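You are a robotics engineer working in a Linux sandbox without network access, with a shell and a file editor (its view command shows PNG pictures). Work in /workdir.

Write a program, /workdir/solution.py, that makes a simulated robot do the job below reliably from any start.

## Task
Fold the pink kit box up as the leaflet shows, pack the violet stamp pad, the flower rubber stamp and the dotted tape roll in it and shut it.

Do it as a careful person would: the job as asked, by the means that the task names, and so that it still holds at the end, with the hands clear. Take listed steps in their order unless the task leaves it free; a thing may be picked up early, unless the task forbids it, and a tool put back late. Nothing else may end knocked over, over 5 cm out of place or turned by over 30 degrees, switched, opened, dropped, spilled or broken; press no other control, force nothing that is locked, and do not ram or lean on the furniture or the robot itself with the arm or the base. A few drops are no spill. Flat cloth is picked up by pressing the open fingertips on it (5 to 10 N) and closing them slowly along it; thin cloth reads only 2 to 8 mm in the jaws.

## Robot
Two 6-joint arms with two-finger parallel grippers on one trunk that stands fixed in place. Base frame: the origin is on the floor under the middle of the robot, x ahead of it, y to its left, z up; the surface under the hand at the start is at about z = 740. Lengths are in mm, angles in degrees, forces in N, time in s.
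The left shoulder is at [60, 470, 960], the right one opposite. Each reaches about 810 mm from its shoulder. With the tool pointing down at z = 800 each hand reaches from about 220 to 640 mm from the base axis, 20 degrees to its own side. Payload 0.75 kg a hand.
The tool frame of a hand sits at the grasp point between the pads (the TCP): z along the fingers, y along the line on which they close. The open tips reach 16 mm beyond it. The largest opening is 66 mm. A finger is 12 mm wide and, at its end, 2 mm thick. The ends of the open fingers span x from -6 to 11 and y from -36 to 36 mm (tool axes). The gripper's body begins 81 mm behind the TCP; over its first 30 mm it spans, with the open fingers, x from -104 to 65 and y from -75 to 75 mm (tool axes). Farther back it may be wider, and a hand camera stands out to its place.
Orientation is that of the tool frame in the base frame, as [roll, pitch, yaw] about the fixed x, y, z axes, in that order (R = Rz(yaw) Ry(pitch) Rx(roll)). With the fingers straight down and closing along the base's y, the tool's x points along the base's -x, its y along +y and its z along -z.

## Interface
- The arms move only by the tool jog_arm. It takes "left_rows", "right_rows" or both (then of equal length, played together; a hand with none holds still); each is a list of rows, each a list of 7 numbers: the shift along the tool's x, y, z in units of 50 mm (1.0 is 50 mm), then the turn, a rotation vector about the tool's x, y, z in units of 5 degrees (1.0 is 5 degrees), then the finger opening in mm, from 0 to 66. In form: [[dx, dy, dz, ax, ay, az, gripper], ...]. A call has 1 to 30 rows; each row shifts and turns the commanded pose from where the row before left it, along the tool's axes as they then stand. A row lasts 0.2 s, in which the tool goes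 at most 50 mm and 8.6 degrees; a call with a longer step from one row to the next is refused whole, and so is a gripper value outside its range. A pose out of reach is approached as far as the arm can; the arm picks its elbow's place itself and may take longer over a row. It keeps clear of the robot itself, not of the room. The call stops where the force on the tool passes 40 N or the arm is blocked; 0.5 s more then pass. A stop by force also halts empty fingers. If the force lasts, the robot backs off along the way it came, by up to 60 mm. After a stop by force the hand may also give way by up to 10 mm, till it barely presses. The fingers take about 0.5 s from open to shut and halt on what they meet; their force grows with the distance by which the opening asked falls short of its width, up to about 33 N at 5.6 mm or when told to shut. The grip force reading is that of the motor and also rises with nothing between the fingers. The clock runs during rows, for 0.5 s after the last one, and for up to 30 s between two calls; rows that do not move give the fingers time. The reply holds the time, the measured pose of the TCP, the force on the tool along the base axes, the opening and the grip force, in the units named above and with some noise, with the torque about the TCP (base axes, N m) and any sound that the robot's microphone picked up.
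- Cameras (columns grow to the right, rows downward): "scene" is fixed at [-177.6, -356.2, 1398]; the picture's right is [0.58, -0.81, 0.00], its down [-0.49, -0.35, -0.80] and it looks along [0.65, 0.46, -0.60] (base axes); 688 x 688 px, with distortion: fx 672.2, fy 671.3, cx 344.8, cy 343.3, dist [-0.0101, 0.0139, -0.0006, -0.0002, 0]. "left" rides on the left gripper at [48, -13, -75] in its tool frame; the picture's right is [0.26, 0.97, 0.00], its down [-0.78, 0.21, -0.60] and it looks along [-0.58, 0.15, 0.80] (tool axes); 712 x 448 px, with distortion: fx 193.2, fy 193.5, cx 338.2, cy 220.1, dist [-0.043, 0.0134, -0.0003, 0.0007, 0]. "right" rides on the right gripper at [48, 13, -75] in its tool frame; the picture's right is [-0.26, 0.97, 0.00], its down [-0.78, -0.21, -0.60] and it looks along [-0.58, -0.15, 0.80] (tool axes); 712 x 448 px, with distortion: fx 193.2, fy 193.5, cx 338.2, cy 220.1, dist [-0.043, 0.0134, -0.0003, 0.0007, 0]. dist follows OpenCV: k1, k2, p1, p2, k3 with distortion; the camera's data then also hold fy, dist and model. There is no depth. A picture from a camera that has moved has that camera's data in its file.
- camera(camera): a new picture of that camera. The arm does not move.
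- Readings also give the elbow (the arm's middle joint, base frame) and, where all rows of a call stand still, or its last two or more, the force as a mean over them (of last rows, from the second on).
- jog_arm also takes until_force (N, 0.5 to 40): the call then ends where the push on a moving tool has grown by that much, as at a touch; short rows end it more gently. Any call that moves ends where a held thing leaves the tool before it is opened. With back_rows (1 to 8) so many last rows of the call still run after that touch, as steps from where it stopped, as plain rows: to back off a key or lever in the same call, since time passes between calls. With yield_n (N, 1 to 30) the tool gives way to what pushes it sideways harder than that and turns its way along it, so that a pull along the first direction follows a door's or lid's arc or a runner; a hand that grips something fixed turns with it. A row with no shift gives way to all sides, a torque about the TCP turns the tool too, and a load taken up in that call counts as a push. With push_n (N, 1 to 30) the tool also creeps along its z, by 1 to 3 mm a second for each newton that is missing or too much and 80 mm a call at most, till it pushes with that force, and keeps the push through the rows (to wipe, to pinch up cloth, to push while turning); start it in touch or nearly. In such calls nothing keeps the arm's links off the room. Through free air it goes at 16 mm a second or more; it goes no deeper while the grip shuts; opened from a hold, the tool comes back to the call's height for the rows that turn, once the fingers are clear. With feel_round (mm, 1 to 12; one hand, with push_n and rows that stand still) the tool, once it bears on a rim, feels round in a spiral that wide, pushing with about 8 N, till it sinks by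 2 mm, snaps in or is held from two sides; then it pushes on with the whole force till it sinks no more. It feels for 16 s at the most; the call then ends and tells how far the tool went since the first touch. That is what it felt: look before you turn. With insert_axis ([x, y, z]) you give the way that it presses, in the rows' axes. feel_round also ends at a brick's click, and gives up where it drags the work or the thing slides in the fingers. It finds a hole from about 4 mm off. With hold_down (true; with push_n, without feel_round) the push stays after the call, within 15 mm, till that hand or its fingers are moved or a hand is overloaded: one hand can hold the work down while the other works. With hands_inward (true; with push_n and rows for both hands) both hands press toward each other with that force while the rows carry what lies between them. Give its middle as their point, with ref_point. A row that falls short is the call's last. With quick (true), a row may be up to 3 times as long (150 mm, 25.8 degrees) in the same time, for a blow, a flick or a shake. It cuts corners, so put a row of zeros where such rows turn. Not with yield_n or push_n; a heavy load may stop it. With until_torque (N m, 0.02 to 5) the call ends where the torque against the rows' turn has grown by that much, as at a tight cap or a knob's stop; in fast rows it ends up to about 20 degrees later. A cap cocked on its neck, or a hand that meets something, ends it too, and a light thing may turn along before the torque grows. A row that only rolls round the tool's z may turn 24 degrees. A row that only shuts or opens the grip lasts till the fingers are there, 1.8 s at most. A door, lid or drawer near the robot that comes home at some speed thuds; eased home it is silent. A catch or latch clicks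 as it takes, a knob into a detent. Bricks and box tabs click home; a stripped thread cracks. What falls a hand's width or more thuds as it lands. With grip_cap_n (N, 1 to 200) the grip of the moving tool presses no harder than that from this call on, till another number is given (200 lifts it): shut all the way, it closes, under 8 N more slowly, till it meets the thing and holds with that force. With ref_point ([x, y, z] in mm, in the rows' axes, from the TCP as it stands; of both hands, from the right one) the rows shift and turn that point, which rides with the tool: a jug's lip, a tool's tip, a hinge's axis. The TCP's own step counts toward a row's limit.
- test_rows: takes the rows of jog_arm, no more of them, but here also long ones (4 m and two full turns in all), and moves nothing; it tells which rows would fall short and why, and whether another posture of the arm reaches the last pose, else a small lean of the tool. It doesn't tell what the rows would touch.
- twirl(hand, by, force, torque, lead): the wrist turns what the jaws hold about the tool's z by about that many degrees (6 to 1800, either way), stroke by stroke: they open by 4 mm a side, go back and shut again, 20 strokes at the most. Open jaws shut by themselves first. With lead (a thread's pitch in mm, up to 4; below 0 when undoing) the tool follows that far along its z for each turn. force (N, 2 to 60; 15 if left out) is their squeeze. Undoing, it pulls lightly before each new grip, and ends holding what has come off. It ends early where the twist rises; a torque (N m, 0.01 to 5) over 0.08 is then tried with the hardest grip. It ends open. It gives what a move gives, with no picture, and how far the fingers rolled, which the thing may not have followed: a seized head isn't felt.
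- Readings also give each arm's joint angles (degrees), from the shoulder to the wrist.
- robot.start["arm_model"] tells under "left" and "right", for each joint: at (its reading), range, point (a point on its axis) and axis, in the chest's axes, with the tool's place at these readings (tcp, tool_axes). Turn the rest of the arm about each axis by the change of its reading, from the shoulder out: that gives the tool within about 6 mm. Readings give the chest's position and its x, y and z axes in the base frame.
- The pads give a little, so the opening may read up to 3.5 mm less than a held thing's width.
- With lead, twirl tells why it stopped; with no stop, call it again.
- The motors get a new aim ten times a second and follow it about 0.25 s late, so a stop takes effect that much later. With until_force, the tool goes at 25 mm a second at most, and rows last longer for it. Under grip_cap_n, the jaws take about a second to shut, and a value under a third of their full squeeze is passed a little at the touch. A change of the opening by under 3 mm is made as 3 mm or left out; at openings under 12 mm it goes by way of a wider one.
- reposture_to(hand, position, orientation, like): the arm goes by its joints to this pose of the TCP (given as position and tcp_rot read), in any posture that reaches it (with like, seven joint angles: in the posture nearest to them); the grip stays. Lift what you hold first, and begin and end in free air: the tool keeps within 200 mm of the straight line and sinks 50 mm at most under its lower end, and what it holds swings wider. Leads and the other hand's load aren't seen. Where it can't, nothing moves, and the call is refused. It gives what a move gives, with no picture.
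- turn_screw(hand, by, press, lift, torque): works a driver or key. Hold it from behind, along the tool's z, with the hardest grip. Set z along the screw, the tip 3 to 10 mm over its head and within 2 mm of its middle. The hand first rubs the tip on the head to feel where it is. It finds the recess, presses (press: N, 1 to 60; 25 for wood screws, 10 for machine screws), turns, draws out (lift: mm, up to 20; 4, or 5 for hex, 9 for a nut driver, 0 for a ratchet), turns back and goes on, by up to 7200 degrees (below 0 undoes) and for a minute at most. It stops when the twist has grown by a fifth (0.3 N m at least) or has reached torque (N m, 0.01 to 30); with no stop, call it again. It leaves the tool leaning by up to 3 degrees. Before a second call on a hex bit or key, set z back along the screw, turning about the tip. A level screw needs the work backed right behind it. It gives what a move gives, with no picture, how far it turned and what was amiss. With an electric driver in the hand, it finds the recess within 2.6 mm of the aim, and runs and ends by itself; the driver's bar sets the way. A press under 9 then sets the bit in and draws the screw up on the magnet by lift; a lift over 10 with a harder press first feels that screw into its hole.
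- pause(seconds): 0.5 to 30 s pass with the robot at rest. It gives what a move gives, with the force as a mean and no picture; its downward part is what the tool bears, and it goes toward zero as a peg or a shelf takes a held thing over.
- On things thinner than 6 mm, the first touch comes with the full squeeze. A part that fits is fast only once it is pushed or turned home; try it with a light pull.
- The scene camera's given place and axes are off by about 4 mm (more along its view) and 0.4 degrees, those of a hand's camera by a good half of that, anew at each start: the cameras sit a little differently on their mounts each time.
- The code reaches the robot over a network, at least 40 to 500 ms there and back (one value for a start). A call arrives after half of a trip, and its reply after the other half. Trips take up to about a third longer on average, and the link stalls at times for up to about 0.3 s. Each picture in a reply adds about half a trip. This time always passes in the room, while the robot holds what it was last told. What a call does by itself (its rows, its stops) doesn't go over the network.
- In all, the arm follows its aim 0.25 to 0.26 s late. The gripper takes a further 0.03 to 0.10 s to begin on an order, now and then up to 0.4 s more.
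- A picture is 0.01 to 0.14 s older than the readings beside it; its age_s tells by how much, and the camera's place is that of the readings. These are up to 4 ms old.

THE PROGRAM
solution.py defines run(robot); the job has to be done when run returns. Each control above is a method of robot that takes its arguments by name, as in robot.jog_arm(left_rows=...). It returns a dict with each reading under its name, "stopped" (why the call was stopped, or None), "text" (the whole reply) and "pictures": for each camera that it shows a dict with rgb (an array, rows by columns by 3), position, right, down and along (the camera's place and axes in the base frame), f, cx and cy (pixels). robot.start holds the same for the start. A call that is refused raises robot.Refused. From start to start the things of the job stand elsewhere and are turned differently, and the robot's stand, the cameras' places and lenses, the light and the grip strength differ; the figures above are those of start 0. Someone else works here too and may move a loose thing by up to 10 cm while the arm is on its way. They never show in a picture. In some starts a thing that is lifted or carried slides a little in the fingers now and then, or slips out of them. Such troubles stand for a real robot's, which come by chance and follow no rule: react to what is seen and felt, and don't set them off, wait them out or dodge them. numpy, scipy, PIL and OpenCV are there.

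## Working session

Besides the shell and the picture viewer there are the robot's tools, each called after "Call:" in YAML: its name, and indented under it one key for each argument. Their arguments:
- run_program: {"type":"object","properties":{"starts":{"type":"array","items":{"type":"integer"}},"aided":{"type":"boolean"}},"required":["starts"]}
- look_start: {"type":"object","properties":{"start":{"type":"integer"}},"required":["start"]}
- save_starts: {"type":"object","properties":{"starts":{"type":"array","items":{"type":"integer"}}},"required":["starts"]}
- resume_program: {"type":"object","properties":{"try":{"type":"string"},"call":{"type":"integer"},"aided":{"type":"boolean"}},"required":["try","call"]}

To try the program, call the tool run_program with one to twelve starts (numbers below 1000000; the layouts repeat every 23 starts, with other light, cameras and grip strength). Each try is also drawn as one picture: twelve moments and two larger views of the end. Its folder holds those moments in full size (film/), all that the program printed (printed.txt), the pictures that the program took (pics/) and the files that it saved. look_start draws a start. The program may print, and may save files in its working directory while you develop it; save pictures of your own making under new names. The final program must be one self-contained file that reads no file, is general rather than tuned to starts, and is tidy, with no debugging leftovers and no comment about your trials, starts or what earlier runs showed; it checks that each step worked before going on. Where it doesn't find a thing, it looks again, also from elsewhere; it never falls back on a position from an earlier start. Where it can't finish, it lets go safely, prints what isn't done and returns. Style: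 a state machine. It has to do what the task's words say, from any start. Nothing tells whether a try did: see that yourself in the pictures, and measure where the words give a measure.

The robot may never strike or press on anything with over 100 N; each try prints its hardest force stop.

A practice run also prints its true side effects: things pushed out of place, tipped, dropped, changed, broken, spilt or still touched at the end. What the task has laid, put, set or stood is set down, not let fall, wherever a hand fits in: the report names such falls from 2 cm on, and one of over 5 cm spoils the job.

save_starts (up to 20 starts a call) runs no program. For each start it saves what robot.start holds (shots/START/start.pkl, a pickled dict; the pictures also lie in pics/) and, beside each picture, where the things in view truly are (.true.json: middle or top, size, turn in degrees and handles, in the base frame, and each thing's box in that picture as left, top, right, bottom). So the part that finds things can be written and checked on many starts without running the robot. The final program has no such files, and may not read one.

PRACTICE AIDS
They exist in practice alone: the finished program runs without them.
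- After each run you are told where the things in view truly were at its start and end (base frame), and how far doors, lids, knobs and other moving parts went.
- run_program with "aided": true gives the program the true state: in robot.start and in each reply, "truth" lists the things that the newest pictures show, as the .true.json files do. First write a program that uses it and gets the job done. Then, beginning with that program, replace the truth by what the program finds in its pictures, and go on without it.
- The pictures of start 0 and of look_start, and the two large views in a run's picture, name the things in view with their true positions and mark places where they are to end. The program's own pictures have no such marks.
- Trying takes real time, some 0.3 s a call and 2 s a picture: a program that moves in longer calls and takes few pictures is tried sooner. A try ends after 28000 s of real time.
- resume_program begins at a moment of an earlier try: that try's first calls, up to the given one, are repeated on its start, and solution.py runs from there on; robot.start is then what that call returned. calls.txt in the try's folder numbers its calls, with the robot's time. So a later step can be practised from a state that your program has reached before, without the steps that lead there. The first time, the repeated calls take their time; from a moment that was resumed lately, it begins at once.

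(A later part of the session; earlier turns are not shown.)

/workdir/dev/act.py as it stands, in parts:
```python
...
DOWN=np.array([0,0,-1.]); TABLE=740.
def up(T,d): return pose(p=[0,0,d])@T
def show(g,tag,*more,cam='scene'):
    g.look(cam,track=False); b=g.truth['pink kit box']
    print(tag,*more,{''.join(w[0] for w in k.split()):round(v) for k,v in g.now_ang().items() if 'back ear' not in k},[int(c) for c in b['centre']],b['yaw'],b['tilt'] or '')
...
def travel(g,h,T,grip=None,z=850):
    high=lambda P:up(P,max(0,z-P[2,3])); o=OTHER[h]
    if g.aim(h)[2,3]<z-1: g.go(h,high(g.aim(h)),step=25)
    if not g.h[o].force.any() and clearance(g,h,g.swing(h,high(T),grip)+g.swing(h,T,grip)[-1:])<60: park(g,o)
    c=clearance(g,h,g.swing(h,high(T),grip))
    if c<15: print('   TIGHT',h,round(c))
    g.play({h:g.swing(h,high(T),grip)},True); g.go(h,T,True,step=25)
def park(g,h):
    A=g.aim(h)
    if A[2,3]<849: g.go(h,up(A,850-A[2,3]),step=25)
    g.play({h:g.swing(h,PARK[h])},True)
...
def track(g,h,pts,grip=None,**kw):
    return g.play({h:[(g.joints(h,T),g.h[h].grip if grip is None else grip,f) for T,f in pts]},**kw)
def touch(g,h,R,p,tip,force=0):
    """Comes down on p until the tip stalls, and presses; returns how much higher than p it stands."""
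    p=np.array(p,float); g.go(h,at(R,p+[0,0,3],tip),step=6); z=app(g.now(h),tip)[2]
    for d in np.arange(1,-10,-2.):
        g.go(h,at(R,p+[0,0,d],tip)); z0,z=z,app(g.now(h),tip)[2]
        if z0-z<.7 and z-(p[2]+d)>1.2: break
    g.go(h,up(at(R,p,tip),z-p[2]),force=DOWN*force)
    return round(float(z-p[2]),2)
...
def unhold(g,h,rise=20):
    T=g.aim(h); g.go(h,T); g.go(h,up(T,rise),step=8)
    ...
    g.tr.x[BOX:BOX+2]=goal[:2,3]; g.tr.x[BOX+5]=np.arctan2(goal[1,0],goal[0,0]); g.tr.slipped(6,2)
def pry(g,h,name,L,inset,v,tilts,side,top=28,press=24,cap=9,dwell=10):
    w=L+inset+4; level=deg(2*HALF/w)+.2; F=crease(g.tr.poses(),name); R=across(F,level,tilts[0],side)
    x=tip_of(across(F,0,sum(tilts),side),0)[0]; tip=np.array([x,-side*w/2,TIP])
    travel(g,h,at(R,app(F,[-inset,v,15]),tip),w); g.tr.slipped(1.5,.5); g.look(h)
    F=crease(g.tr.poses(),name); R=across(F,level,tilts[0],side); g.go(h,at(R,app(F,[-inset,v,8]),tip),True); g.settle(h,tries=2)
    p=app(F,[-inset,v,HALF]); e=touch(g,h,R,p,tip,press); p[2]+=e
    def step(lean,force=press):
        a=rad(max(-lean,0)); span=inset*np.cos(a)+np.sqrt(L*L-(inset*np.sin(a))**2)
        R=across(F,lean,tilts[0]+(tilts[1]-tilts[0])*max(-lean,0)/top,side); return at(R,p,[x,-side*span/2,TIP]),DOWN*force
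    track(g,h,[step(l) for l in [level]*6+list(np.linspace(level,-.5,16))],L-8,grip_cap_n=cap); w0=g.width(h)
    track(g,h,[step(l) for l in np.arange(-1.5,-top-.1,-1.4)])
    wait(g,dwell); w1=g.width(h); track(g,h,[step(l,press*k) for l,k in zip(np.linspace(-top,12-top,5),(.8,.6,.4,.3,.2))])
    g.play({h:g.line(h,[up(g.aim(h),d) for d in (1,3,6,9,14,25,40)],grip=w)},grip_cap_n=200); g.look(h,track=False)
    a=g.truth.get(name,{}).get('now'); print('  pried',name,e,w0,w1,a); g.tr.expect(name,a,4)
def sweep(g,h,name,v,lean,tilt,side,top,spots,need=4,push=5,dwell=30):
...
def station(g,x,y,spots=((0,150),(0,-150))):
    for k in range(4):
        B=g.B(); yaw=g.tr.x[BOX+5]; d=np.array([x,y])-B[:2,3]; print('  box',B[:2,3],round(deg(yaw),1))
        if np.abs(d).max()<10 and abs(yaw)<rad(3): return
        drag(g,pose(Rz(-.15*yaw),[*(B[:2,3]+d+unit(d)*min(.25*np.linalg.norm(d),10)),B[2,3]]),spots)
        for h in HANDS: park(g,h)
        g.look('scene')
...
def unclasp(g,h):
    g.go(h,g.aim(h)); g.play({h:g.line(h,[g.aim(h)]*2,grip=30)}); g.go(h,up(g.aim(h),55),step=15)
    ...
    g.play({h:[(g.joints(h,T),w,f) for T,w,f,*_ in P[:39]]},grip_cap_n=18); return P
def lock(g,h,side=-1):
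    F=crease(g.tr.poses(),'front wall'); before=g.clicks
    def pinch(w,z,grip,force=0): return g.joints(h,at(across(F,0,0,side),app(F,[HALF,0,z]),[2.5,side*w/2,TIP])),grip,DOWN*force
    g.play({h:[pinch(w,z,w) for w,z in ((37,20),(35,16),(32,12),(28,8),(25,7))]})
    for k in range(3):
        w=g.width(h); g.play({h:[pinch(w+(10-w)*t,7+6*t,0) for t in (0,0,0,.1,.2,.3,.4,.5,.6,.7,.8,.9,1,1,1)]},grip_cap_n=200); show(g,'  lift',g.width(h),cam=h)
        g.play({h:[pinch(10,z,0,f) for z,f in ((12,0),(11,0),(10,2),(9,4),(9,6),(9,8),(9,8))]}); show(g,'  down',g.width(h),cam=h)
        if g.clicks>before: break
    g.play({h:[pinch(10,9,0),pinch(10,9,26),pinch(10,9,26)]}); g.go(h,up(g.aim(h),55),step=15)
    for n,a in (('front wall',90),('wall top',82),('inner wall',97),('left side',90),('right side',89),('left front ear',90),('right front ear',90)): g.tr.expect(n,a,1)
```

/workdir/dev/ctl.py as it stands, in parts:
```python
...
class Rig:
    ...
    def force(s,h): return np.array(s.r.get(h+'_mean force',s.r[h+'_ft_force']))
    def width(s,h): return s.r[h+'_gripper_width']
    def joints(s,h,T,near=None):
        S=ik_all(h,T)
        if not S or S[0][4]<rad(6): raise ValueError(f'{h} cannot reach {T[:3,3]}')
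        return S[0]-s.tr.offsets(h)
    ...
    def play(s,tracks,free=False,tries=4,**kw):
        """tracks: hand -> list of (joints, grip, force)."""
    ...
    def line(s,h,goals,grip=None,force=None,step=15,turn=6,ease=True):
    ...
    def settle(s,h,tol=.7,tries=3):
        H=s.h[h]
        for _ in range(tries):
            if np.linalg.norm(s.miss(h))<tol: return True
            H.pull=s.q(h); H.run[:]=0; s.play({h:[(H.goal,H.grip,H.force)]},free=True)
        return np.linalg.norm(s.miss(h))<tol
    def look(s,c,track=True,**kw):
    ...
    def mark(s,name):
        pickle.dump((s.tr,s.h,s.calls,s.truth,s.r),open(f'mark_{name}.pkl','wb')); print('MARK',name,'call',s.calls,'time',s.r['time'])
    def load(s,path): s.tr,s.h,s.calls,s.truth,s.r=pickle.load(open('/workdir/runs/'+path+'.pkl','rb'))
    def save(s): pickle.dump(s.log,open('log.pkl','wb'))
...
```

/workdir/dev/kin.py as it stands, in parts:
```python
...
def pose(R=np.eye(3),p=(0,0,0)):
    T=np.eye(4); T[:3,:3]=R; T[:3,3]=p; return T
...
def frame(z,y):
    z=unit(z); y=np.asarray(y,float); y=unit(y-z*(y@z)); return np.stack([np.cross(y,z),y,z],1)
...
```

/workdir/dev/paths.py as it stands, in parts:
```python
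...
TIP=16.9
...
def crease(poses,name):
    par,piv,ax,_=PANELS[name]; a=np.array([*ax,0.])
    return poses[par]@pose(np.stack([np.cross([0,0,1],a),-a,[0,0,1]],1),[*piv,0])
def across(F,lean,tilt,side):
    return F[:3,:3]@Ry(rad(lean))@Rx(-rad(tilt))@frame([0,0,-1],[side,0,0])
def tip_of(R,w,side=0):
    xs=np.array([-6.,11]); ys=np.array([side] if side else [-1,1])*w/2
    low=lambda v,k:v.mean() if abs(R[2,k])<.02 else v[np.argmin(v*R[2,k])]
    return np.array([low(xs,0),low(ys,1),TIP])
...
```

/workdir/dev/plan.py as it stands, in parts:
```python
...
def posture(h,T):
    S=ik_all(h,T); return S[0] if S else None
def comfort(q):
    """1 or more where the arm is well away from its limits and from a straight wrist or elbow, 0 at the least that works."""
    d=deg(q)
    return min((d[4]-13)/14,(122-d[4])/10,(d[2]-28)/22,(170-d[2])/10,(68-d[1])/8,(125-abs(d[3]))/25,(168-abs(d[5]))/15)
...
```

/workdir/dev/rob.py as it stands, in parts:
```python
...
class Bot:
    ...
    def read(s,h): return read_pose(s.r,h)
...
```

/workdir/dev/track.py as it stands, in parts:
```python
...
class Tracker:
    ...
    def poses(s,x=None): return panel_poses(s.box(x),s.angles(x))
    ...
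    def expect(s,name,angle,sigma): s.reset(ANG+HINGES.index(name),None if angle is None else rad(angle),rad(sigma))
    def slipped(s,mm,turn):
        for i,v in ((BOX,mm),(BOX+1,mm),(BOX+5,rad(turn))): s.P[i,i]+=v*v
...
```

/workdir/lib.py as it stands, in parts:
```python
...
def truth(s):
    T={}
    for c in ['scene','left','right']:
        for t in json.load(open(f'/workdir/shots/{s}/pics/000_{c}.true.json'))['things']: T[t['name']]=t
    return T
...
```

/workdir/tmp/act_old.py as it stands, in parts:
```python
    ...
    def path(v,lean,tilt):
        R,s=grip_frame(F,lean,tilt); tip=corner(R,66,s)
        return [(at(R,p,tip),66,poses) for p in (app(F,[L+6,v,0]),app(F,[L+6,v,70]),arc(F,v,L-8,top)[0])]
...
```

Call:
resume_program:
  try: "036_start4"
  call: 306
  aided: true

```text
start 4: the program ran to its end; ended at 1292 s after 166 calls; force stops 0; side effects: none; picture: runs/037_start4/film.png
truly, at the start (base frame, mm): pink kit box middle [392.0, 9.0, 741.0], turned -3.0 degrees; violet stamp pad middle [444.0, -259.0, 748.0], turned 48.0 degrees; pink kit box inside top [392.0, 10.0, 743.0], turned -3.0 degrees; flower rubber stamp middle [455.0, -347.0, 749.0], turned 93.0 degrees; dotted tape roll middle [534.0, -282.0, 749.0], turned 161.0 degrees; pink kit box inner wall middle [385.0, -143.0, 741.0], turned to -0.0 degrees (shut 90.0, open 0.0); pink kit box left side middle [276.0, 14.0, 741.0], turned to 0.0 degrees (shut 90.0, open 0.0); pink kit box back wall middle [396.0, 105.0, 741.0], turned to -0.0 degrees (shut 90.0, open 0.0); pink kit box wall top middle [387.0, -115.0, 741.0], turned to -0.0 degrees (shut 90.0, open 0.0); pink kit box left back ear middle [280.0, 109.0, 741.0], turned to 0.0 degrees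 (shut 90.0, open 0.0); pink kit box front wall middle [388.0, -87.0, 741.0], turned to -0.0 degrees (shut 90.0, open 0.0); pink kit box left front ear middle [272.0, -84.0, 741.0], turned to -0.0 degrees (shut 90.0, open 0.0); pink kit box right side middle [508.0, 4.0, 741.0], turned to 0.0 degrees (shut 90.0, open 0.0); pink kit box right back ear middle [512.0, 99.0, 741.0], turned to 0.0 degrees (shut 90.0, open 0.0); pink kit box lid middle [400.0, 196.0, 741.0], turned to -0.0 degrees (shut 90.0, open 0.0); pink kit box left lid wing middle [295.0, 203.0, 741.0], turned to 0.0 degrees (shut 90.0, open 0.0)
truly, at the end (base frame, mm): pink kit box middle [397.0, -78.0, 742.0], turned 0.0 degrees; violet stamp pad middle [443.0, -268.0, 748.0], turned 47.0 degrees; pink kit box inside top [397.0, -76.0, 743.0], turned 0.0 degrees; flower rubber stamp middle [455.0, -347.0, 749.0], turned 93.0 degrees; dotted tape roll middle [534.0, -282.0, 749.0], turned 161.0 degrees; red swatch pad middle [295.0, 530.0, 752.0], turned -90.0 degrees; spine bar middle [351.0, 530.0, 751.0], turned -90.0 degrees; purple swatch pad middle [419.0, 530.0, 752.0], turned -90.0 degrees; slatted paper rest middle [410.0, 530.0, 744.0], turned -90.0 degrees; pink kit box wall top middle [397.0, -146.0, 791.0], turned to 77.8 degrees (shut 90.0, open 0.0); pink kit box lid flap middle [397.0, 171.0, 761.0], turned to 103.6 degrees (shut 90.0, open 0.0); orange swatch pad middle [497.0, 530.0, 752.0], turned -90.0 degrees; pink kit box front wall middle [397.0, -150.0, 766.0], turned to 89.5 degrees (shut 90.0, open 0.0); pink kit box inner wall middle [397.0, -142.0, 768.0], turned to 101.2 degrees (shut 90.0, open 0.0); pink kit box right front ear middle [460.0, -146.0, 767.0], turned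 to 89.6 degrees (shut 90.0, open 0.0); pink kit box left lid wing middle [291.0, 112.0, 742.0], turned to 0.2 degrees (shut 90.0, open 0.0)
truly, parts that move: pink kit box inner wall turns from 90 (shut) to 0 (open) degrees: -0 at the start, -0.3 to 108.4 on the way, 101.2 at the end; pink kit box left side turns from 90 (shut) to 0 (open) degrees: 0 at the start, 0 to 90 on the way, 88.6 at the end; pink kit box back wall turns from 90 (shut) to 0 (open) degrees: -0 at the start, -0.1 to 0.3 on the way, -0 at the end; pink kit box wall top turns from 90 (shut) to 0 (open) degrees: -0 at the start, -0 to 98 on the way, 77.8 at the end; pink kit box left back ear turns from 90 (shut) to 0 (open) degrees: 0 at the start, 0 to 87.9 on the way, 87.9 at the end; pink kit box front wall turns from 90 (shut) to 0 (open) degrees: -0 at the start, -0.1 to 90.5 on the way, 89.5 at the end; pink kit box left front ear turns from 90 (shut) to 0 (open) degrees: -0 at the start, -0 to 90 on the way, 89.6 at the end; pink kit box right side turns from 90 (shut) to 0 (open) degrees: 0 at the start, 0 to 91.5 on the way, 88.6 at the end
  lift 8.4 {'iw': 108, 'ls': 90, 'rs': 88, 'lfe': 90, 'fw': 90, 'wt': 72, 'rfe': 90} [406, -38, 742] 0.0 
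  down 8.4 {'iw': 107, 'ls': 90, 'rs': 88, 'lfe': 90, 'fw': 90, 'wt': 73, 'rfe': 90} [406, -38, 741] 0.0 
  lift 8.4 {'iw': 106, 'ls': 90, 'rs': 88, 'lfe': 90, 'fw': 90, 'wt': 74, 'rfe': 90} [406, -38, 742] 0.0 
  down 8.4 {'iw': 105, 'ls': 90, 'rs': 89, 'lfe': 90, 'fw': 90, 'wt': 76, 'rfe': 90} [406, -38, 741] 0.0 
  lift 8.4 {'iw': 104, 'ls': 90, 'rs': 89, 'lfe': 90, 'fw': 90, 'wt': 76, 'rfe': 90} [406, -38, 742] 0.0 
  down 8.4 {'iw': 103, 'ls': 90, 'rs': 89, 'lfe': 90, 'fw': 90, 'wt': 77, 'rfe': 90} [406, -38, 741] 0.0 
MARK front call 329 time 872.3
  box [409.2 -46.3] -0.6
  drag {'left': 0.22, 'right': 0.82} [array([-2. , -1.3,  0.1]), array([ 0.4, -2.3, -0.1])]
  box [400.6 -71.3] -0.2
MARK C call 352 time 916.8
  pried left lid wing 0.83 55.9 32.7 0.1
  pried right lid wing 0.98 59.3 33.8 0.1
  pried lid flap 1.08 59.3 54.3 19.8
MARK pried call 403 time 1043.2
  plan hold right (2, np.int64(90), 40, 0) 0.22
  swept left lid wing -1 0.2 0.2
  plan hold right (0, np.int64(30), 20, 180) 0.99
  swept right lid wing 0 0.0 0.0
  plan hold right (0, np.int64(90), 20, 180) 0.99
  swept lid flap 20 172.0 103.6
MARK wings call 472 time 1291.5
```

```bash
cd /workdir && cat > solution.py <<'E'
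import sys; sys.path.insert(0,'/workdir/dev')
from act import *
def run(robot):
    g=Rig(robot)
    try: work(g)
    finally: g.save()
def trial(g,h,name,L,inset,v,side,tilt,cap,press=24,off=.2):
    w=L+inset+4; level=deg(2*HALF/w)+off; F=crease(g.tr.poses(),name); R=across(F,level,tilt,side); x=tip_of(across(F,0,tilt,side),0)[0]; tip=np.array([x,-side*w/2,TIP])
    if np.linalg.norm(g.aim(h)[:3,3]-app(F,[20,v,30]))>60: travel(g,h,at(R,app(F,[-inset,v,15]),tip),w)
    else: g.go(h,at(R,app(F,[-inset,v,15]),tip),True,grip=w)
    g.tr.slipped(3,1); g.tr.expect(name,g.truth[name]['now'],2); g.look(h); a0=g.truth[name]['now']
    F=crease(g.tr.poses(),name); R=across(F,level,tilt,side); g.go(h,at(R,app(F,[-inset,v,8]),tip),True); g.settle(h,tries=1)
    p=app(F,[-inset,v,HALF]); e=touch(g,h,R,p,tip,press); p[2]+=e
    def step(lean,force=press): return at(across(F,lean,tilt,side),p,[x,-side*(L+inset)/2,TIP]),DOWN*force
    u=lambda:app(inv(F)@g.now(h),[[x,k*side*g.width(h)/2,TIP] for k in (-1,1)])[:,[0,2]].ravel()
    print(name[:5],inset,tilt,cap,'dz',e,u(),end=' ')
    track(g,h,[step(level)]*6,L-8,grip_cap_n=cap); print(u(),g.width(h),end=' ')
    track(g,h,[step(l) for l in np.linspace(level,-.5,16)]); g.look(h,track=False); print(u(),g.width(h),g.truth[name]['now'],end=' ')
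    track(g,h,[step(l) for l in np.linspace(-1.5,-7,5)]); g.look(h,track=False); print(u(),g.width(h),g.truth[name]['now'])
    track(g,h,[step(l,10) for l in np.linspace(-5,level,4)]); g.play({h:g.line(h,[up(g.aim(h),d) for d in (0,0,3,8,14)],grip=w)},grip_cap_n=200); g.look(h,track=False)
def work(g):
    g.load('037_start4/mark_C'); h='right'
    p=app(g.B(),[0,-67.5,52]); R=g.B()[:3,:3]@frame([0,0,-1],[1,0,0]); R=max((R,R@Rz(np.pi)),key=lambda R:comfort(posture(h,pose(R,p)))); tip=np.array([2.5,0,TIP])
    travel(g,h,at(R,p+[0,0,12],tip),20); print(touch(g,h,R,p,tip,10)); show(g,'press',cam=h); g.go(h,g.aim(h),force=DOWN*20); show(g,'press',cam=h); unhold(g,h); show(g,'off',cam=h); park(g,h)
    for name,v,tilt in (('left lid wing',-215,0),('right lid wing',215,10)):
        for inset,cap in ((18,9),(11,9),(18,6),(8,9)): trial(g,'left',name,41,inset,v,1,tilt,cap)
E
```

```text
(no output)
```

Call:
resume_program:
  try: "037_start4"
  call: 352
  aided: true

```text
start 4: the program ran to its end; ended at 1129 s after 148 calls; force stops 0; side effects: none; picture: runs/038_start4/film.png
truly, at the start (base frame, mm): pink kit box middle [392.0, 9.0, 741.0], turned -3.0 degrees; violet stamp pad middle [444.0, -259.0, 748.0], turned 48.0 degrees; pink kit box inside top [392.0, 10.0, 743.0], turned -3.0 degrees; flower rubber stamp middle [455.0, -347.0, 749.0], turned 93.0 degrees; dotted tape roll middle [534.0, -282.0, 749.0], turned 161.0 degrees; pink kit box inner wall middle [385.0, -143.0, 741.0], turned to -0.0 degrees (shut 90.0, open 0.0); pink kit box left side middle [276.0, 14.0, 741.0], turned to 0.0 degrees (shut 90.0, open 0.0); pink kit box back wall middle [396.0, 105.0, 741.0], turned to -0.0 degrees (shut 90.0, open 0.0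); pink kit box wall top middle [387.0, -115.0, 741.0], turned to -0.0 degrees (shut 90.0, open 0.0); pink kit box left back ear middle [280.0, 109.0, 741.0], turned to 0.0 degrees (shut 90.0, open 0.0); pink kit box front wall middle [388.0, -87.0, 741.0], turned to -0.0 degrees (shut 90.0, open 0.0); pink kit box left front ear middle [272.0, -84.0, 741.0], turned to -0.0 degrees (shut 90.0, open 0.0); pink kit box right side middle [508.0, 4.0, 741.0], turned to 0.0 degrees (shut 90.0, open 0.0); pink kit box right back ear middle [512.0, 99.0, 741.0], turned to 0.0 degrees (shut 90.0, open 0.0); pink kit box lid middle [400.0, 196.0, 741.0], turned to -0.0 degrees (shut 90.0, open 0.0); pink kit box left lid wing middle [295.0, 203.0, 741.0], turned to 0.0 degrees (shut 90.0, open 0.0)
truly, at the end (base frame, mm): pink kit box middle [395.0, -50.0, 742.0], turned -1.0 degrees; pink kit box inside top [395.0, -49.0, 743.0], turned -1.0 degrees; flower rubber stamp middle [455.0, -347.0, 749.0], turned 93.0 degrees; dotted tape roll middle [534.0, -282.0, 749.0], turned 161.0 degrees; pink kit box right lid wing middle [504.0, 138.0, 742.0], turned to -0.0 degrees (shut 90.0, open 0.0); pink kit box lid middle [398.0, 137.0, 742.0], turned to -0.0 degrees (shut 90.0, open 0.0); pink kit box lid flap middle [400.0, 223.0, 742.0], turned to 0.1 degrees (shut 90.0, open 0.0); pink kit box right back ear middle [461.0, 20.0, 766.0], turned to 83.1 degrees (shut 90.0, open 0.0); pink kit box back wall middle [397.0, 46.0, 742.0], turned to 0.0 degrees (shut 90.0, open 0.0); pink kit box right side middle [487.0, -52.0, 766.0], turned to 89.0 degrees (shut 90.0, open 0.0); pink kit box left lid wing middle [293.0, 142.0, 742.0], turned to 0.0 degrees (shut 90.0, open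 0.0); pink kit box left back ear middle [332.0, 20.0, 766.0], turned to 87.9 degrees (shut 90.0, open 0.0); leaflet middle [722.0, 23.0, 873.0], turned -83.0 degrees; pink kit box right front ear middle [456.0, -120.0, 767.0], turned to 89.6 degrees (shut 90.0, open 0.0); pink kit box left side middle [303.0, -49.0, 766.0], turned to 89.0 degrees (shut 90.0, open 0.0); pink kit box inner wall middle [393.0, -115.0, 767.0], turned to 91.9 degrees (shut 90.0, open 0.0)
truly, parts that move: pink kit box inner wall turns from 90 (shut) to 0 (open) degrees: -0 at the start, -0 to 108.4 on the way, 91.9 at the end; pink kit box left side turns from 90 (shut) to 0 (open) degrees: 0 at the start, 0 to 90 on the way, 89 at the end; pink kit box back wall turns from 90 (shut) to 0 (open) degrees: -0 at the start, -0.1 to -0 on the way, 0 at the end; pink kit box wall top turns from 90 (shut) to 0 (open) degrees: -0 at the start, -0 to 98 on the way, 87.3 at the end; pink kit box left back ear turns from 90 (shut) to 0 (open) degrees: 0 at the start, 0 to 87.9 on the way, 87.9 at the end; pink kit box front wall turns from 90 (shut) to 0 (open) degrees: -0 at the start, -0 to 89.9 on the way, 89.4 at the end; pink kit box left front ear turns from 90 (shut) to 0 (open) degrees: -0 at the start, -0 to -0 on the way, -0 at the end; pink kit box right side turns from 90 (shut) to 0 (open) degrees: 0 at the start, 0 to 91.5 on the way, 89 at the end
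   SOUND 357 heard: click, click
0.48
press {'iw': 98, 'ls': 89, 'rs': 89, 'lfe': 90, 'fw': 90, 'wt': 81, 'rfe': 90} [399, -66, 741] 0.0 
press {'iw': 94, 'ls': 89, 'rs': 89, 'lfe': 90, 'fw': 90, 'wt': 85, 'rfe': 90} [399, -66, 742] 0.0 
off {'iw': 92, 'ls': 89, 'rs': 89, 'lfe': 90, 'fw': 89, 'wt': 87, 'rfe': 90} [399, -66, 742] 0.0 
left  18 0 9 dz 0.71 [-18.7   2.2  43.5  -0.9] [-18.6   2.3  41.   -0.5] 59.7 [-18.5   2.1  41.2   2.7] 59.7 5.1 [-18.2   2.2  40.3   9.3] 58.9 14.4
left  11 0 9 dz 0.74 [-11.1   2.3  45.   -0.7] [-11.1   2.1  41.3  -0.4] 52.4 [-11.    2.2  41.4   2.7] 52.4 4.7 [-11.1   2.3  40.6   8.5] 52.1 13.1
left  18 0 6 dz 0.81 [-18.1   2.2  45.4  -1. ] [-17.5   2.2  42.1  -0.6] 59.7 [-17.6   2.2  41.7   2.6] 59.3 4.9 [-17.1   2.3  28.6   7.6] 46.0 0.1
left  8 0 9 dz 0.64 [-8.9  2.  43.4 -1.1] [-8.1  1.9 42.  -0.8] 50.2 [-8.4  2.  41.8  2.5] 50.2 4.9 [-8.5  2.2 40.9  8.2] 49.8 12.8
right 18 10 9 dz 0.22 [-16.4   1.5  46.7  -1.1] [-16.1   1.5  40.8  -0.9] 57.0 [-16.4   1.4  40.6   2. ] 57.0 4.4 [-16.6   1.9  39.6   8.6] 56.6 13.3
right 11 10 9 dz 0.38 [-9.9  1.8 45.6 -1. ] [-8.1  1.7 42.7 -0.7] 50.9 [-7.9  1.7 42.6  2.1] 50.5 4.1 [-8.9  1.9 40.9  8. ] 50.2 12.3
right 18 10 6 dz 1.84 [-19.5   3.4  42.3  -0.2] [-14.1   2.   41.8  -0.5] 55.9 [-14.5   1.8  41.    1.9] 55.5 3.4 [-16.1   2.1  38.7   8.1] 55.1 11.9
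right 8 10 9 dz 1.08 [-8.3  2.4 44.8 -0.5] [-5.7  1.9 42.1 -0.2] 47.9 [-6.4  2.1 41.5  2.9] 47.9 4.6 [-7.5  2.1 39.7  7.8] 47.5 11.6
```

```bash
cd /workdir && python3 - <<'E'
s=open('dev/act.py').read()
s=s.replace("top=28,press=24,cap=9,dwell=10):","top=26,press=24,cap=9,cap2=15,dwell=10):")
s=s.replace("""    track(g,h,[step(l) for l in np.arange(-1.5,-top-.1,-1.4)])
""","""    track(g,h,[step(l) for l in np.arange(-1.5,-top-.1,-1.4)],L-12,grip_cap_n=cap2); w0=(w0,g.width(h),g.r[h+'_gripper_force'],app(inv(F)@g.now(h),[x,-side*g.width(h)/2,TIP])[[0,2]])
""")
a=s.index('def lock(')
s=s[:a]+'''def lock(g,h,side=-1):
    F=crease(g.tr.poses(),'front wall'); before=g.clicks
    def pinch(w,z,grip,force=0): return g.joints(h,at(across(F,0,0,side),app(F,[HALF,0,z]),[2.5,side*w/2,TIP])),grip,DOWN*force
    g.play({h:[pinch(w,z,w) for w,z in ((37,20),(35,16),(32,12),(28,8),(25,7))]})
    for k in range(3):
        w=g.width(h); g.play({h:[pinch(w+(10-w)*t,7+6*t,0) for t in (0,0,0,.1,.2,.3,.4,.5,.6,.7,.8,.9,1,1,1)]},grip_cap_n=200)
        g.play({h:[pinch(10,z,0,f) for z,f in ((12,0),(11,0),(10,2),(9,4),(9,6),(9,8),(9,8))]}); show(g,'  down',g.width(h),cam=h)
        if g.width(h)<10.5: break
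    g.play({h:[pinch(10,9,0),pinch(10,9,26),pinch(10,9,26)]}); g.go(h,up(g.aim(h),58),step=15)
    R=across(F,0,0,side); p=app(F,[-3.5,0,52]); tip=np.array([2.5,0,TIP]); g.play({h:g.line(h,[at(R,p+[0,0,12],tip)]*2,grip=0)},True); touch(g,h,R,p,tip,20); unhold(g,h)
    for n,a in (('front wall',90),('wall top',87),('inner wall',92),('left side',89),('right side',89),('left front ear',90),('right front ear',90)): g.tr.expect(n,a,1)
'''
open('dev/act.py','w').write(s)
E
cat > solution.py <<'E'
import sys; sys.path.insert(0,'/workdir/dev')
from act import *
def run(robot):
    g=Rig(robot)
    try: work(g)
    finally: g.save()
def work(g):
    g.load('036_start4/mark_rolled'); h='right'
    lock(g,h); park(g,h); unclasp(g,'left'); park(g,'left'); g.tr.slipped(3,1); g.look('scene'); g.mark('front')
    station(g,400,-70,((0,-25),(0,190))); g.mark('C')
    pry(g,'left','left lid wing',41,18,-215,(0,0),1); pry(g,'left','right lid wing',41,18,215,(10,0),1); pry(g,'left','lid flap',41,18,0,(0,0),1); g.mark('pried')
    S=lambda *xs:[('lid',x,y) for x in xs for y in (140,165)]
    sweep(g,'left','left lid wing',-215,10,0,-1,150,S(0,30,60)); sweep(g,'left','right lid wing',215,10,20,1,150,S(-40,0)); sweep(g,'left','lid flap',-40,20,0,1,170,S(-40,0,30)); park(g,'right'); g.look('scene'); g.mark('wings')
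E
```

```text
(no output)
```

Call:
resume_program:
  try: "036_start4"
  call: 306
  aided: true

```text
start 4: the program ran to its end; ended at 1282 s after 162 calls; force stops 0; side effects: none; picture: runs/039_start4/film.png
truly, at the start (base frame, mm): pink kit box middle [392.0, 9.0, 741.0], turned -3.0 degrees; violet stamp pad middle [444.0, -259.0, 748.0], turned 48.0 degrees; pink kit box inside top [392.0, 10.0, 743.0], turned -3.0 degrees; flower rubber stamp middle [455.0, -347.0, 749.0], turned 93.0 degrees; dotted tape roll middle [534.0, -282.0, 749.0], turned 161.0 degrees; pink kit box inner wall middle [385.0, -143.0, 741.0], turned to -0.0 degrees (shut 90.0, open 0.0); pink kit box left side middle [276.0, 14.0, 741.0], turned to 0.0 degrees (shut 90.0, open 0.0); pink kit box back wall middle [396.0, 105.0, 741.0], turned to -0.0 degrees (shut 90.0, open 0.0); pink kit box wall top middle [387.0, -115.0, 741.0], turned to -0.0 degrees (shut 90.0, open 0.0); pink kit box left back ear middle [280.0, 109.0, 741.0], turned to 0.0 degrees (shut 90.0, open 0.0); pink kit box front wall middle [388.0, -87.0, 741.0], turned to -0.0 degrees (shut 90.0, open 0.0); pink kit box left front ear middle [272.0, -84.0, 741.0], turned to -0.0 degrees (shut 90.0, open 0.0); pink kit box right side middle [508.0, 4.0, 741.0], turned to 0.0 degrees (shut 90.0, open 0.0); pink kit box right back ear middle [512.0, 99.0, 741.0], turned to 0.0 degrees (shut 90.0, open 0.0); pink kit box lid middle [400.0, 196.0, 741.0], turned to -0.0 degrees (shut 90.0, open 0.0); pink kit box left lid wing middle [295.0, 203.0, 741.0], turned to 0.0 degrees (shut 90.0, open 0.0)
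truly, at the end (base frame, mm): pink kit box middle [384.0, -89.0, 742.0], turned 0.0 degrees; violet stamp pad middle [443.0, -268.0, 748.0], turned 47.0 degrees; pink kit box inside top [384.0, -88.0, 743.0], turned 0.0 degrees; flower rubber stamp middle [455.0, -347.0, 749.0], turned 93.0 degrees; dotted tape roll middle [534.0, -282.0, 749.0], turned 161.0 degrees; red swatch pad middle [295.0, 530.0, 752.0], turned -90.0 degrees; spine bar middle [351.0, 530.0, 751.0], turned -90.0 degrees; purple swatch pad middle [419.0, 530.0, 752.0], turned -90.0 degrees; slatted paper rest middle [410.0, 530.0, 744.0], turned -90.0 degrees; pink kit box wall top middle [384.0, -158.0, 791.0], turned to 80.4 degrees (shut 90.0, open 0.0); pink kit box front wall middle [384.0, -161.0, 766.0], turned to 89.5 degrees (shut 90.0, open 0.0); pink kit box inner wall middle [384.0, -154.0, 768.0], turned to 98.6 degrees (shut 90.0, open 0.0); pink kit box lid flap middle [383.0, 159.0, 761.0], turned to 103.6 degrees (shut 90.0, open 0.0); orange swatch pad middle [497.0, 530.0, 752.0], turned -90.0 degrees; pink kit box right front ear middle [447.0, -158.0, 767.0], turned to 89.6 degrees (shut 90.0, open 0.0); pink kit box left side middle [293.0, -90.0, 766.0], turned to 89.8 degrees (shut 90.0, open 0.0)
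truly, parts that move: pink kit box inner wall turns from 90 (shut) to 0 (open) degrees: -0 at the start, -0 to 108.4 on the way, 98.6 at the end; pink kit box left side turns from 90 (shut) to 0 (open) degrees: 0 at the start, 0 to 90 on the way, 89.8 at the end; pink kit box back wall turns from 90 (shut) to 0 (open) degrees: -0 at the start, -0.2 to -0 on the way, -0 at the end; pink kit box wall top turns from 90 (shut) to 0 (open) degrees: -0 at the start, -0 to 98 on the way, 80.4 at the end; pink kit box left back ear turns from 90 (shut) to 0 (open) degrees: 0 at the start, 0 to 87.9 on the way, 87.9 at the end; pink kit box front wall turns from 90 (shut) to 0 (open) degrees: -0 at the start, -0 to 89.9 on the way, 89.5 at the end; pink kit box left front ear turns from 90 (shut) to 0 (open) degrees: -0 at the start, -0 to -0 on the way, -0 at the end; pink kit box right side turns from 90 (shut) to 0 (open) degrees: 0 at the start, 0 to 91.5 on the way, 88.7 at the end
  down 8.4 {'iw': 107, 'ls': 90, 'rs': 88, 'lfe': 83, 'fw': 90, 'wt': 73, 'rfe': 84} [406, -38, 741] 0.0 
   SOUND 317 heard: click, click
MARK front call 328 time 867.0
  box [407.5 -45.2] -0.8
  drag {'left': 0.33, 'right': 0.76} [array([-2. , -1.7, -0.2]), array([-0.7, -1.3, -0.2])]
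  box [399.9 -71.5] -0.6
MARK C call 350 time 910.6
  pried left lid wing 1.18 (56.2, 27.7, 0.1, array([-11.3,   3.3])) 27.7 0.1
  pried right lid wing 0.69 (53.2, 27.4, 0.0, array([-4.9,  3.9])) 27.4 0.1
  pried lid flap 3.11 (59.7, 50.2, 9.6, array([-11.5,   5.1])) 38.4 15.1
MARK pried call 400 time 1033.9
  plan hold right (4, np.int64(90), 40, 0) 0.35
  swept left lid wing 0 4.1 4.1
  plan hold right (0, np.int64(30), 20, 180) 0.99
  swept right lid wing -4 0.0 0.0
  plan hold right (0, np.int64(90), 20, 180) 0.99
  swept lid flap 16 172.0 103.6
MARK wings call 468 time 1281.8
```

```bash
cd /workdir && cat > solution.py <<'E'
import sys; sys.path.insert(0,'/workdir/dev')
from act import *
def run(robot):
    g=Rig(robot)
    try: work(g)
    finally: g.save()
def pry(g,h,name,L,inset,v,tilts,side,top=26,press=24,cap=9,cap2=15,dwell=10,still=6):
    w=L+inset+4; level=deg(2*HALF/w)+.2; F=crease(g.tr.poses(),name); R=across(F,level,tilts[0],side)
    x=tip_of(across(F,0,sum(tilts),side),0)[0]; tip=np.array([x,-side*w/2,TIP])
    travel(g,h,at(R,app(F,[-inset,v,15]),tip),w); g.tr.slipped(1.5,.5); g.look(h)
    F=crease(g.tr.poses(),name); R=across(F,level,tilts[0],side); g.go(h,at(R,app(F,[-inset,v,8]),tip),True); g.settle(h,tries=2)
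    p=app(F,[-inset,v,HALF]); e=touch(g,h,R,p,tip,press); p[2]+=e
    def step(lean,force=press):
        a=rad(max(-lean,0)); span=inset*np.cos(a)+np.sqrt(L*L-(inset*np.sin(a))**2)
        R=across(F,lean,tilts[0]+(tilts[1]-tilts[0])*max(-lean,0)/top,side); return at(R,p,[x,-side*span/2,TIP]),DOWN*force
    def st(): g.look(h,track=False); print('   ',app(inv(F)@g.now(h),[[x,k*side*g.width(h)/2,TIP] for k in (-1,1)])[:,[0,2]].ravel(),g.width(h),g.r[h+'_gripper_force'],g.force(h),g.truth[name]['now'],g.truth['lid']['centre'])
    print(name,e,g.B()[:2,3],g.truth['pink kit box']['centre'],app(inv(F)@g.now(h),[[x,k*side*g.width(h)/2,TIP] for k in (-1,1)])[:,[0,2]].ravel(),g.force(h))
    track(g,h,[step(l) for l in [level]*still+list(np.linspace(level,-.5,16))],L-8,grip_cap_n=cap); st()
    for seg in np.array_split(np.arange(-1.5,-top-.1,-1.4),4): track(g,h,[step(l) for l in seg],L-12,grip_cap_n=cap2); st()
    track(g,h,[step(l,press*k) for l,k in zip(np.linspace(-top,12-top,5),(.8,.6,.4,.3,.2))])
    g.play({h:g.line(h,[up(g.aim(h),d) for d in (1,3,6,9,14,25,40)],grip=w)},grip_cap_n=200); g.look(h,track=False); print(g.truth[name]['now'])
def work(g):
    g.load('039_start4/mark_C')
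    pry(g,'left','left lid wing',41,18,-215,(0,0),1); pry(g,'left','right lid wing',41,18,215,(10,0),1)
E
```

```text
(no output)
```

Call:
resume_program:
  try: "039_start4"
  call: 350
  aided: true

```text
start 4: the program ran to its end; ended at 984 s after 48 calls; force stops 0; side effects: none; picture: runs/040_start4/film.png
truly, at the start (base frame, mm): pink kit box middle [392.0, 9.0, 741.0], turned -3.0 degrees; violet stamp pad middle [444.0, -259.0, 748.0], turned 48.0 degrees; pink kit box inside top [392.0, 10.0, 743.0], turned -3.0 degrees; flower rubber stamp middle [455.0, -347.0, 749.0], turned 93.0 degrees; dotted tape roll middle [534.0, -282.0, 749.0], turned 161.0 degrees; pink kit box inner wall middle [385.0, -143.0, 741.0], turned to -0.0 degrees (shut 90.0, open 0.0); pink kit box left side middle [276.0, 14.0, 741.0], turned to 0.0 degrees (shut 90.0, open 0.0); pink kit box back wall middle [396.0, 105.0, 741.0], turned to -0.0 degrees (shut 90.0, open 0.0); pink kit box wall top middle [387.0, -115.0, 741.0], turned to -0.0 degrees (shut 90.0, open 0.0); pink kit box left back ear middle [280.0, 109.0, 741.0], turned to 0.0 degrees (shut 90.0, open 0.0); pink kit box front wall middle [388.0, -87.0, 741.0], turned to -0.0 degrees (shut 90.0, open 0.0); pink kit box left front ear middle [272.0, -84.0, 741.0], turned to -0.0 degrees (shut 90.0, open 0.0); pink kit box right side middle [508.0, 4.0, 741.0], turned to 0.0 degrees (shut 90.0, open 0.0); pink kit box right back ear middle [512.0, 99.0, 741.0], turned to 0.0 degrees (shut 90.0, open 0.0); pink kit box lid middle [400.0, 196.0, 741.0], turned to -0.0 degrees (shut 90.0, open 0.0); pink kit box left lid wing middle [295.0, 203.0, 741.0], turned to 0.0 degrees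 (shut 90.0, open 0.0)
truly, at the end (base frame, mm): pink kit box middle [393.0, -65.0, 742.0], turned 2.0 degrees; violet stamp pad middle [443.0, -268.0, 748.0], turned 47.0 degrees; pink kit box inside top [393.0, -64.0, 743.0], turned 2.0 degrees; flower rubber stamp middle [455.0, -347.0, 749.0], turned 93.0 degrees; dotted tape roll middle [534.0, -282.0, 749.0], turned 161.0 degrees; pink kit box right lid wing middle [491.0, 129.0, 742.0], turned to 0.5 degrees (shut 90.0, open 0.0); pink kit box lid middle [386.0, 122.0, 741.0], turned to 0.0 degrees (shut 90.0, open 0.0); pink kit box lid flap middle [383.0, 208.0, 742.0], turned to 0.1 degrees (shut 90.0, open 0.0); pink kit box right back ear middle [455.0, 9.0, 767.0], turned to 83.1 degrees (shut 90.0, open 0.0); pink kit box back wall middle [389.0, 31.0, 742.0], turned to -0.0 degrees (shut 90.0, open 0.0); pink kit box right side middle [485.0, -62.0, 766.0], turned to 88.7 degrees (shut 90.0, open 0.0); pink kit box left back ear middle [326.0, 2.0, 766.0], turned to 87.9 degrees (shut 90.0, open 0.0); pink kit box left lid wing middle [280.0, 121.0, 742.0], turned to 0.1 degrees (shut 90.0, open 0.0); leaflet middle [722.0, 23.0, 873.0], turned -83.0 degrees; pink kit box right front ear middle [458.0, -131.0, 767.0], turned to 89.6 degrees (shut 90.0, open 0.0); pink kit box left side middle [301.0, -69.0, 766.0], turned to 89.9 degrees (shut 90.0, open 0.0)
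truly, parts that move: pink kit box inner wall turns from 90 (shut) to 0 (open) degrees: -0 at the start, -0 to 108.4 on the way, 98.7 at the end; pink kit box left side turns from 90 (shut) to 0 (open) degrees: 0 at the start, 0 to 90 on the way, 89.9 at the end; pink kit box back wall turns from 90 (shut) to 0 (open) degrees: -0 at the start, -0.2 to -0 on the way, -0 at the end; pink kit box wall top turns from 90 (shut) to 0 (open) degrees: -0 at the start, -0 to 98 on the way, 80.4 at the end; pink kit box left back ear turns from 90 (shut) to 0 (open) degrees: 0 at the start, 0 to 87.9 on the way, 87.9 at the end; pink kit box front wall turns from 90 (shut) to 0 (open) degrees: -0 at the start, -0 to 89.9 on the way, 89.5 at the end; pink kit box left front ear turns from 90 (shut) to 0 (open) degrees: -0 at the start, -0 to -0 on the way, -0 at the end; pink kit box right side turns from 90 (shut) to 0 (open) degrees: 0 at the start, 0 to 91.5 on the way, 88.7 at the end
left lid wing 1.37 [400.7 -71.6] [398.0, -65.0, 741.0] [-15.2   2.8  47.5   0.3] [-1.5  2.6 24.4]
    [-15.2   2.7  41.    3.8] 56.2 7.8 [-6.3  6.1 23.8] 4.9 [399.0, 122.0, 741.0]
    [-10.1   2.9  19.3   6.5] 29.6 1.5 [ 3.   0.  15.8] 0.1 [395.0, 123.0, 741.0]
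    [-10.2   2.8  17.8   9.8] 28.9 0.8 [ 0.8  1.6 16.7] 0.1 [395.0, 123.0, 741.0]
    [-10.    3.2  16.9  12.7] 28.5 0.1 [-0.3  1.9 16.2] 0.1 [395.0, 123.0, 741.0]
    [-9.9  3.3 15.5 15.2] 28.1 0.1 [-0.7  1.5 16.2] 0.1 [395.0, 123.0, 741.0]
0.1
right lid wing 0.97 [398.7 -69.4] [397.0, -66.0, 742.0] [-15.7   2.2  46.5  -0.4] [ 6.5 -4.9 23.1]
    [-16.9   1.9  39.7   2.2] 56.6 7.5 [11.5 -7.9 10.3] 4.1 [397.0, 123.0, 741.0]
    [-9.   2.  19.7  5.1] 28.9 0.1 [ 4.9 -3.6 13.6] 0.5 [393.0, 124.0, 741.0]
    [-8.8  2.6 18.6  8.9] 28.1 0.1 [ 3.6 -4.5 13.9] 0.5 [393.0, 124.0, 741.0]
    [-8.5  3.1 17.8 12. ] 27.7 0.1 [ 6.  -5.  11.3] 0.5 [393.0, 124.0, 741.0]
    [-8.7  3.4 16.3 14.7] 27.4 0.1 [ 9.2 -6.2  9.9] 0.5 [393.0, 124.0, 741.0]
0.5
```

```bash
cd /workdir && cat > solution.py <<'E'
import sys; sys.path.insert(0,'/workdir/dev')
from act import *
def run(robot):
    g=Rig(robot)
    try: work(g)
    finally: g.save()
def pry(g,h,name,L,inset,v,tilts,side,cap,press,ff,top=24):
    w=L+inset+4; level=deg(2*HALF/w)+.2; F=crease(g.tr.poses(),name); R=across(F,level,tilts[0],side)
    x=tip_of(across(F,0,sum(tilts),side),0)[0]; tip=np.array([x,-side*w/2,TIP])
    travel(g,h,at(R,app(F,[-inset,v,15]),tip),w); g.tr.slipped(4,1); g.look(h)
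    F=crease(g.tr.poses(),name); R=across(F,level,tilts[0],side); g.go(h,at(R,app(F,[-inset,v,8]),tip),True); g.settle(h,tries=2)
    p=app(F,[-inset,v,HALF]); e=touch(g,h,R,p,tip,press); p[2]+=e
    def step(lean,force=1):
        a=rad(max(-lean,0)); span=inset*np.cos(a)+np.sqrt(L*L-(inset*np.sin(a))**2)
        R=across(F,lean,tilts[0]+(tilts[1]-tilts[0])*max(-lean,0)/top,side); return at(R,p,[x,-side*span/2,TIP]),(DOWN*press-F[:3,0]*ff)*force
    def st():
        g.look(h,track=False); u=app(inv(F)@g.now(h),[[x,k*side*g.width(h)/2,TIP] for k in (-1,1)]); a=g.truth[name]['now']
        print(' | %.0f %.0f Fz%.0f g%.0f a%.0f b%.1f'%(u[0,0],g.width(h),g.force(h)[2],g.r[h+'_gripper_force'],a,u[1,2]-L*np.sin(rad(a))),end=''); return a>2
    print(name[:5],inset,cap,press,ff,e,end='')
    track(g,h,[step(l) for l in [level]*6+list(np.linspace(level,-.5,16))],L-8,grip_cap_n=cap); st()
    for seg in np.array_split(np.arange(-1.5,-top-.1,-1.4),4):
        track(g,h,[step(l) for l in seg])
        if not st(): break
    track(g,h,[step(l,k) for l,k in zip(np.linspace(seg[-1],seg[-1]/2,5),(.8,.6,.4,.3,.2))])
    g.play({h:g.line(h,[up(g.aim(h),d) for d in (1,3,6,9,14,25,40)],grip=w)},grip_cap_n=200); g.look(h,track=False); print(' ->',g.truth[name]['now']); return g.truth[name]['now']>5
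def work(g):
    g.load('039_start4/mark_C')
    for name,v,tilts in (('left lid wing',-215,(0,0)),('right lid wing',215,(10,0)),('lid flap',0,(0,0))):
        for inset,cap,press,ff in ((18,9,24,0),(18,11,27,5),(11,11,27,5),(11,9,27,3)):
            if pry(g,'left',name,41,inset,v,tilts,1,cap,press,ff): break
E
```

```text
(no output)
```

Call:
resume_program:
  try: "039_start4"
  call: 350
  aided: true

```text
start 4: the program ran to its end; ended at 1103 s after 131 calls; force stops 0; side effects: none; picture: runs/041_start4/film.png
truly, at the start (base frame, mm): pink kit box middle [392.0, 9.0, 741.0], turned -3.0 degrees; violet stamp pad middle [444.0, -259.0, 748.0], turned 48.0 degrees; pink kit box inside top [392.0, 10.0, 743.0], turned -3.0 degrees; flower rubber stamp middle [455.0, -347.0, 749.0], turned 93.0 degrees; dotted tape roll middle [534.0, -282.0, 749.0], turned 161.0 degrees; pink kit box inner wall middle [385.0, -143.0, 741.0], turned to -0.0 degrees (shut 90.0, open 0.0); pink kit box left side middle [276.0, 14.0, 741.0], turned to 0.0 degrees (shut 90.0, open 0.0); pink kit box back wall middle [396.0, 105.0, 741.0], turned to -0.0 degrees (shut 90.0, open 0.0); pink kit box wall top middle [387.0, -115.0, 741.0], turned to -0.0 degrees (shut 90.0, open 0.0); pink kit box left back ear middle [280.0, 109.0, 741.0], turned to 0.0 degrees (shut 90.0, open 0.0); pink kit box front wall middle [388.0, -87.0, 741.0], turned to -0.0 degrees (shut 90.0, open 0.0); pink kit box left front ear middle [272.0, -84.0, 741.0], turned to -0.0 degrees (shut 90.0, open 0.0); pink kit box right side middle [508.0, 4.0, 741.0], turned to 0.0 degrees (shut 90.0, open 0.0); pink kit box right back ear middle [512.0, 99.0, 741.0], turned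 to 0.0 degrees (shut 90.0, open 0.0); pink kit box lid middle [400.0, 196.0, 741.0], turned to -0.0 degrees (shut 90.0, open 0.0); pink kit box left lid wing middle [295.0, 203.0, 741.0], turned to 0.0 degrees (shut 90.0, open 0.0)
truly, at the end (base frame, mm): pink kit box middle [395.0, -80.0, 742.0], turned 2.0 degrees; pink kit box inside top [395.0, -79.0, 743.0], turned 2.0 degrees; flower rubber stamp middle [455.0, -347.0, 749.0], turned 93.0 degrees; pink kit box lid flap middle [387.0, 193.0, 747.0], turned to 14.5 degrees (shut 90.0, open 0.0); pink kit box lid middle [389.0, 107.0, 742.0], turned to 0.0 degrees (shut 90.0, open 0.0); pink kit box left lid wing middle [285.0, 107.0, 747.0], turned to 15.8 degrees (shut 90.0, open 0.0); pink kit box right lid wing middle [495.0, 113.0, 743.0], turned to 4.2 degrees (shut 90.0, open 0.0); pink kit box back wall middle [392.0, 16.0, 742.0], turned to -0.0 degrees (shut 90.0, open 0.0); pink kit box right back ear middle [457.0, -7.0, 767.0], turned to 83.0 degrees (shut 90.0, open 0.0); pink kit box left back ear middle [329.0, -13.0, 766.0], turned to 87.9 degrees (shut 90.0, open 0.0); pink kit box right side middle [487.0, -78.0, 766.0], turned to 88.7 degrees (shut 90.0, open 0.0); pink kit box left side middle [303.0, -83.0, 766.0], turned to 89.9 degrees (shut 90.0, open 0.0); pink kit box inner wall middle [397.0, -145.0, 768.0], turned to 98.6 degrees (shut 90.0, open 0.0); pink kit box wall top middle [397.0, -149.0, 791.0], turned to 80.4 degrees (shut 90.0, open 0.0); pink kit box front wall middle [397.0, -152.0, 766.0], turned to 89.5 degrees (shut 90.0, open 0.0); purple swatch pad middle [419.0, 530.0, 752.0], turned -90.0 degrees
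truly, parts that move: pink kit box inner wall turns from 90 (shut) to 0 (open) degrees: -0 at the start, -0 to 98.7 on the way, 98.6 at the end; pink kit box left side turns from 90 (shut) to 0 (open) degrees: 0 at the start, 0 to 89.9 on the way, 89.9 at the end; pink kit box back wall turns from 90 (shut) to 0 (open) degrees: -0 at the start, -0 to -0 on the way, -0 at the end; pink kit box wall top turns from 90 (shut) to 0 (open) degrees: -0 at the start, -0 to 80.4 on the way, 80.4 at the end; pink kit box left back ear turns from 90 (shut) to 0 (open) degrees: 0 at the start, 0 to 87.9 on the way, 87.9 at the end; pink kit box front wall turns from 90 (shut) to 0 (open) degrees: -0 at the start, -0 to 89.5 on the way, 89.5 at the end; pink kit box left front ear turns from 90 (shut) to 0 (open) degrees: -0 at the start, -0 to -0 on the way, -0 at the end; pink kit box right side turns from 90 (shut) to 0 (open) degrees: 0 at the start, 0 to 88.7 on the way, 88.7 at the end
left  18 9 24 0 0.94 | -19 60 Fz26 g8 a5 b-0.9 | -19 60 Fz25 g7 a15 b-0.6 | -19 59 Fz26 g7 a23 b-0.6 | -19 58 Fz26 g7 a32 b-0.2 | -19 57 Fz27 g7 a40 b-0.4 -> 15.8
right 18 9 24 0 0.37 | -14 55 Fz11 g7 a4 b-0.5 | -15 55 Fz11 g7 a13 b-0.2 | -15 41 Fz15 g0 a0 b10.7 -> 0.1
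right 18 11 27 5 1.12 | -15 52 Fz18 g12 a3 b-0.6 | -15 51 Fz16 g11 a11 b0.1 | -15 33 Fz21 g0 a0 b9.0 -> 0.1
right 11 11 27 5 0.91 | -8 44 Fz17 g12 a3 b-0.6 | -9 44 Fz16 g12 a10 b-0.0 | -8 44 Fz17 g11 a16 b0.6 | -8 31 Fz19 g0 a1 b11.2 -> 1.1
right 11 9 27 3 0.56 | -9 47 Fz16 g7 a4 b-1.5 | -9 46 Fz15 g7 a11 b-0.9 | -10 46 Fz16 g7 a17 b-0.0 | -10 32 Fz18 g0 a4 b9.1 | -10 32 Fz18 g0 a4 b12.3 -> 4.2
lid f 18 9 24 0 0.74 | -14 56 Fz26 g7 a4 b-1.0 | -14 55 Fz28 g6 a14 b-1.0 | -14 54 Fz28 g7 a21 b-0.6 | -14 54 Fz27 g7 a28 b-0.5 | -13 52 Fz26 g7 a36 b-0.2 -> 14.5
```

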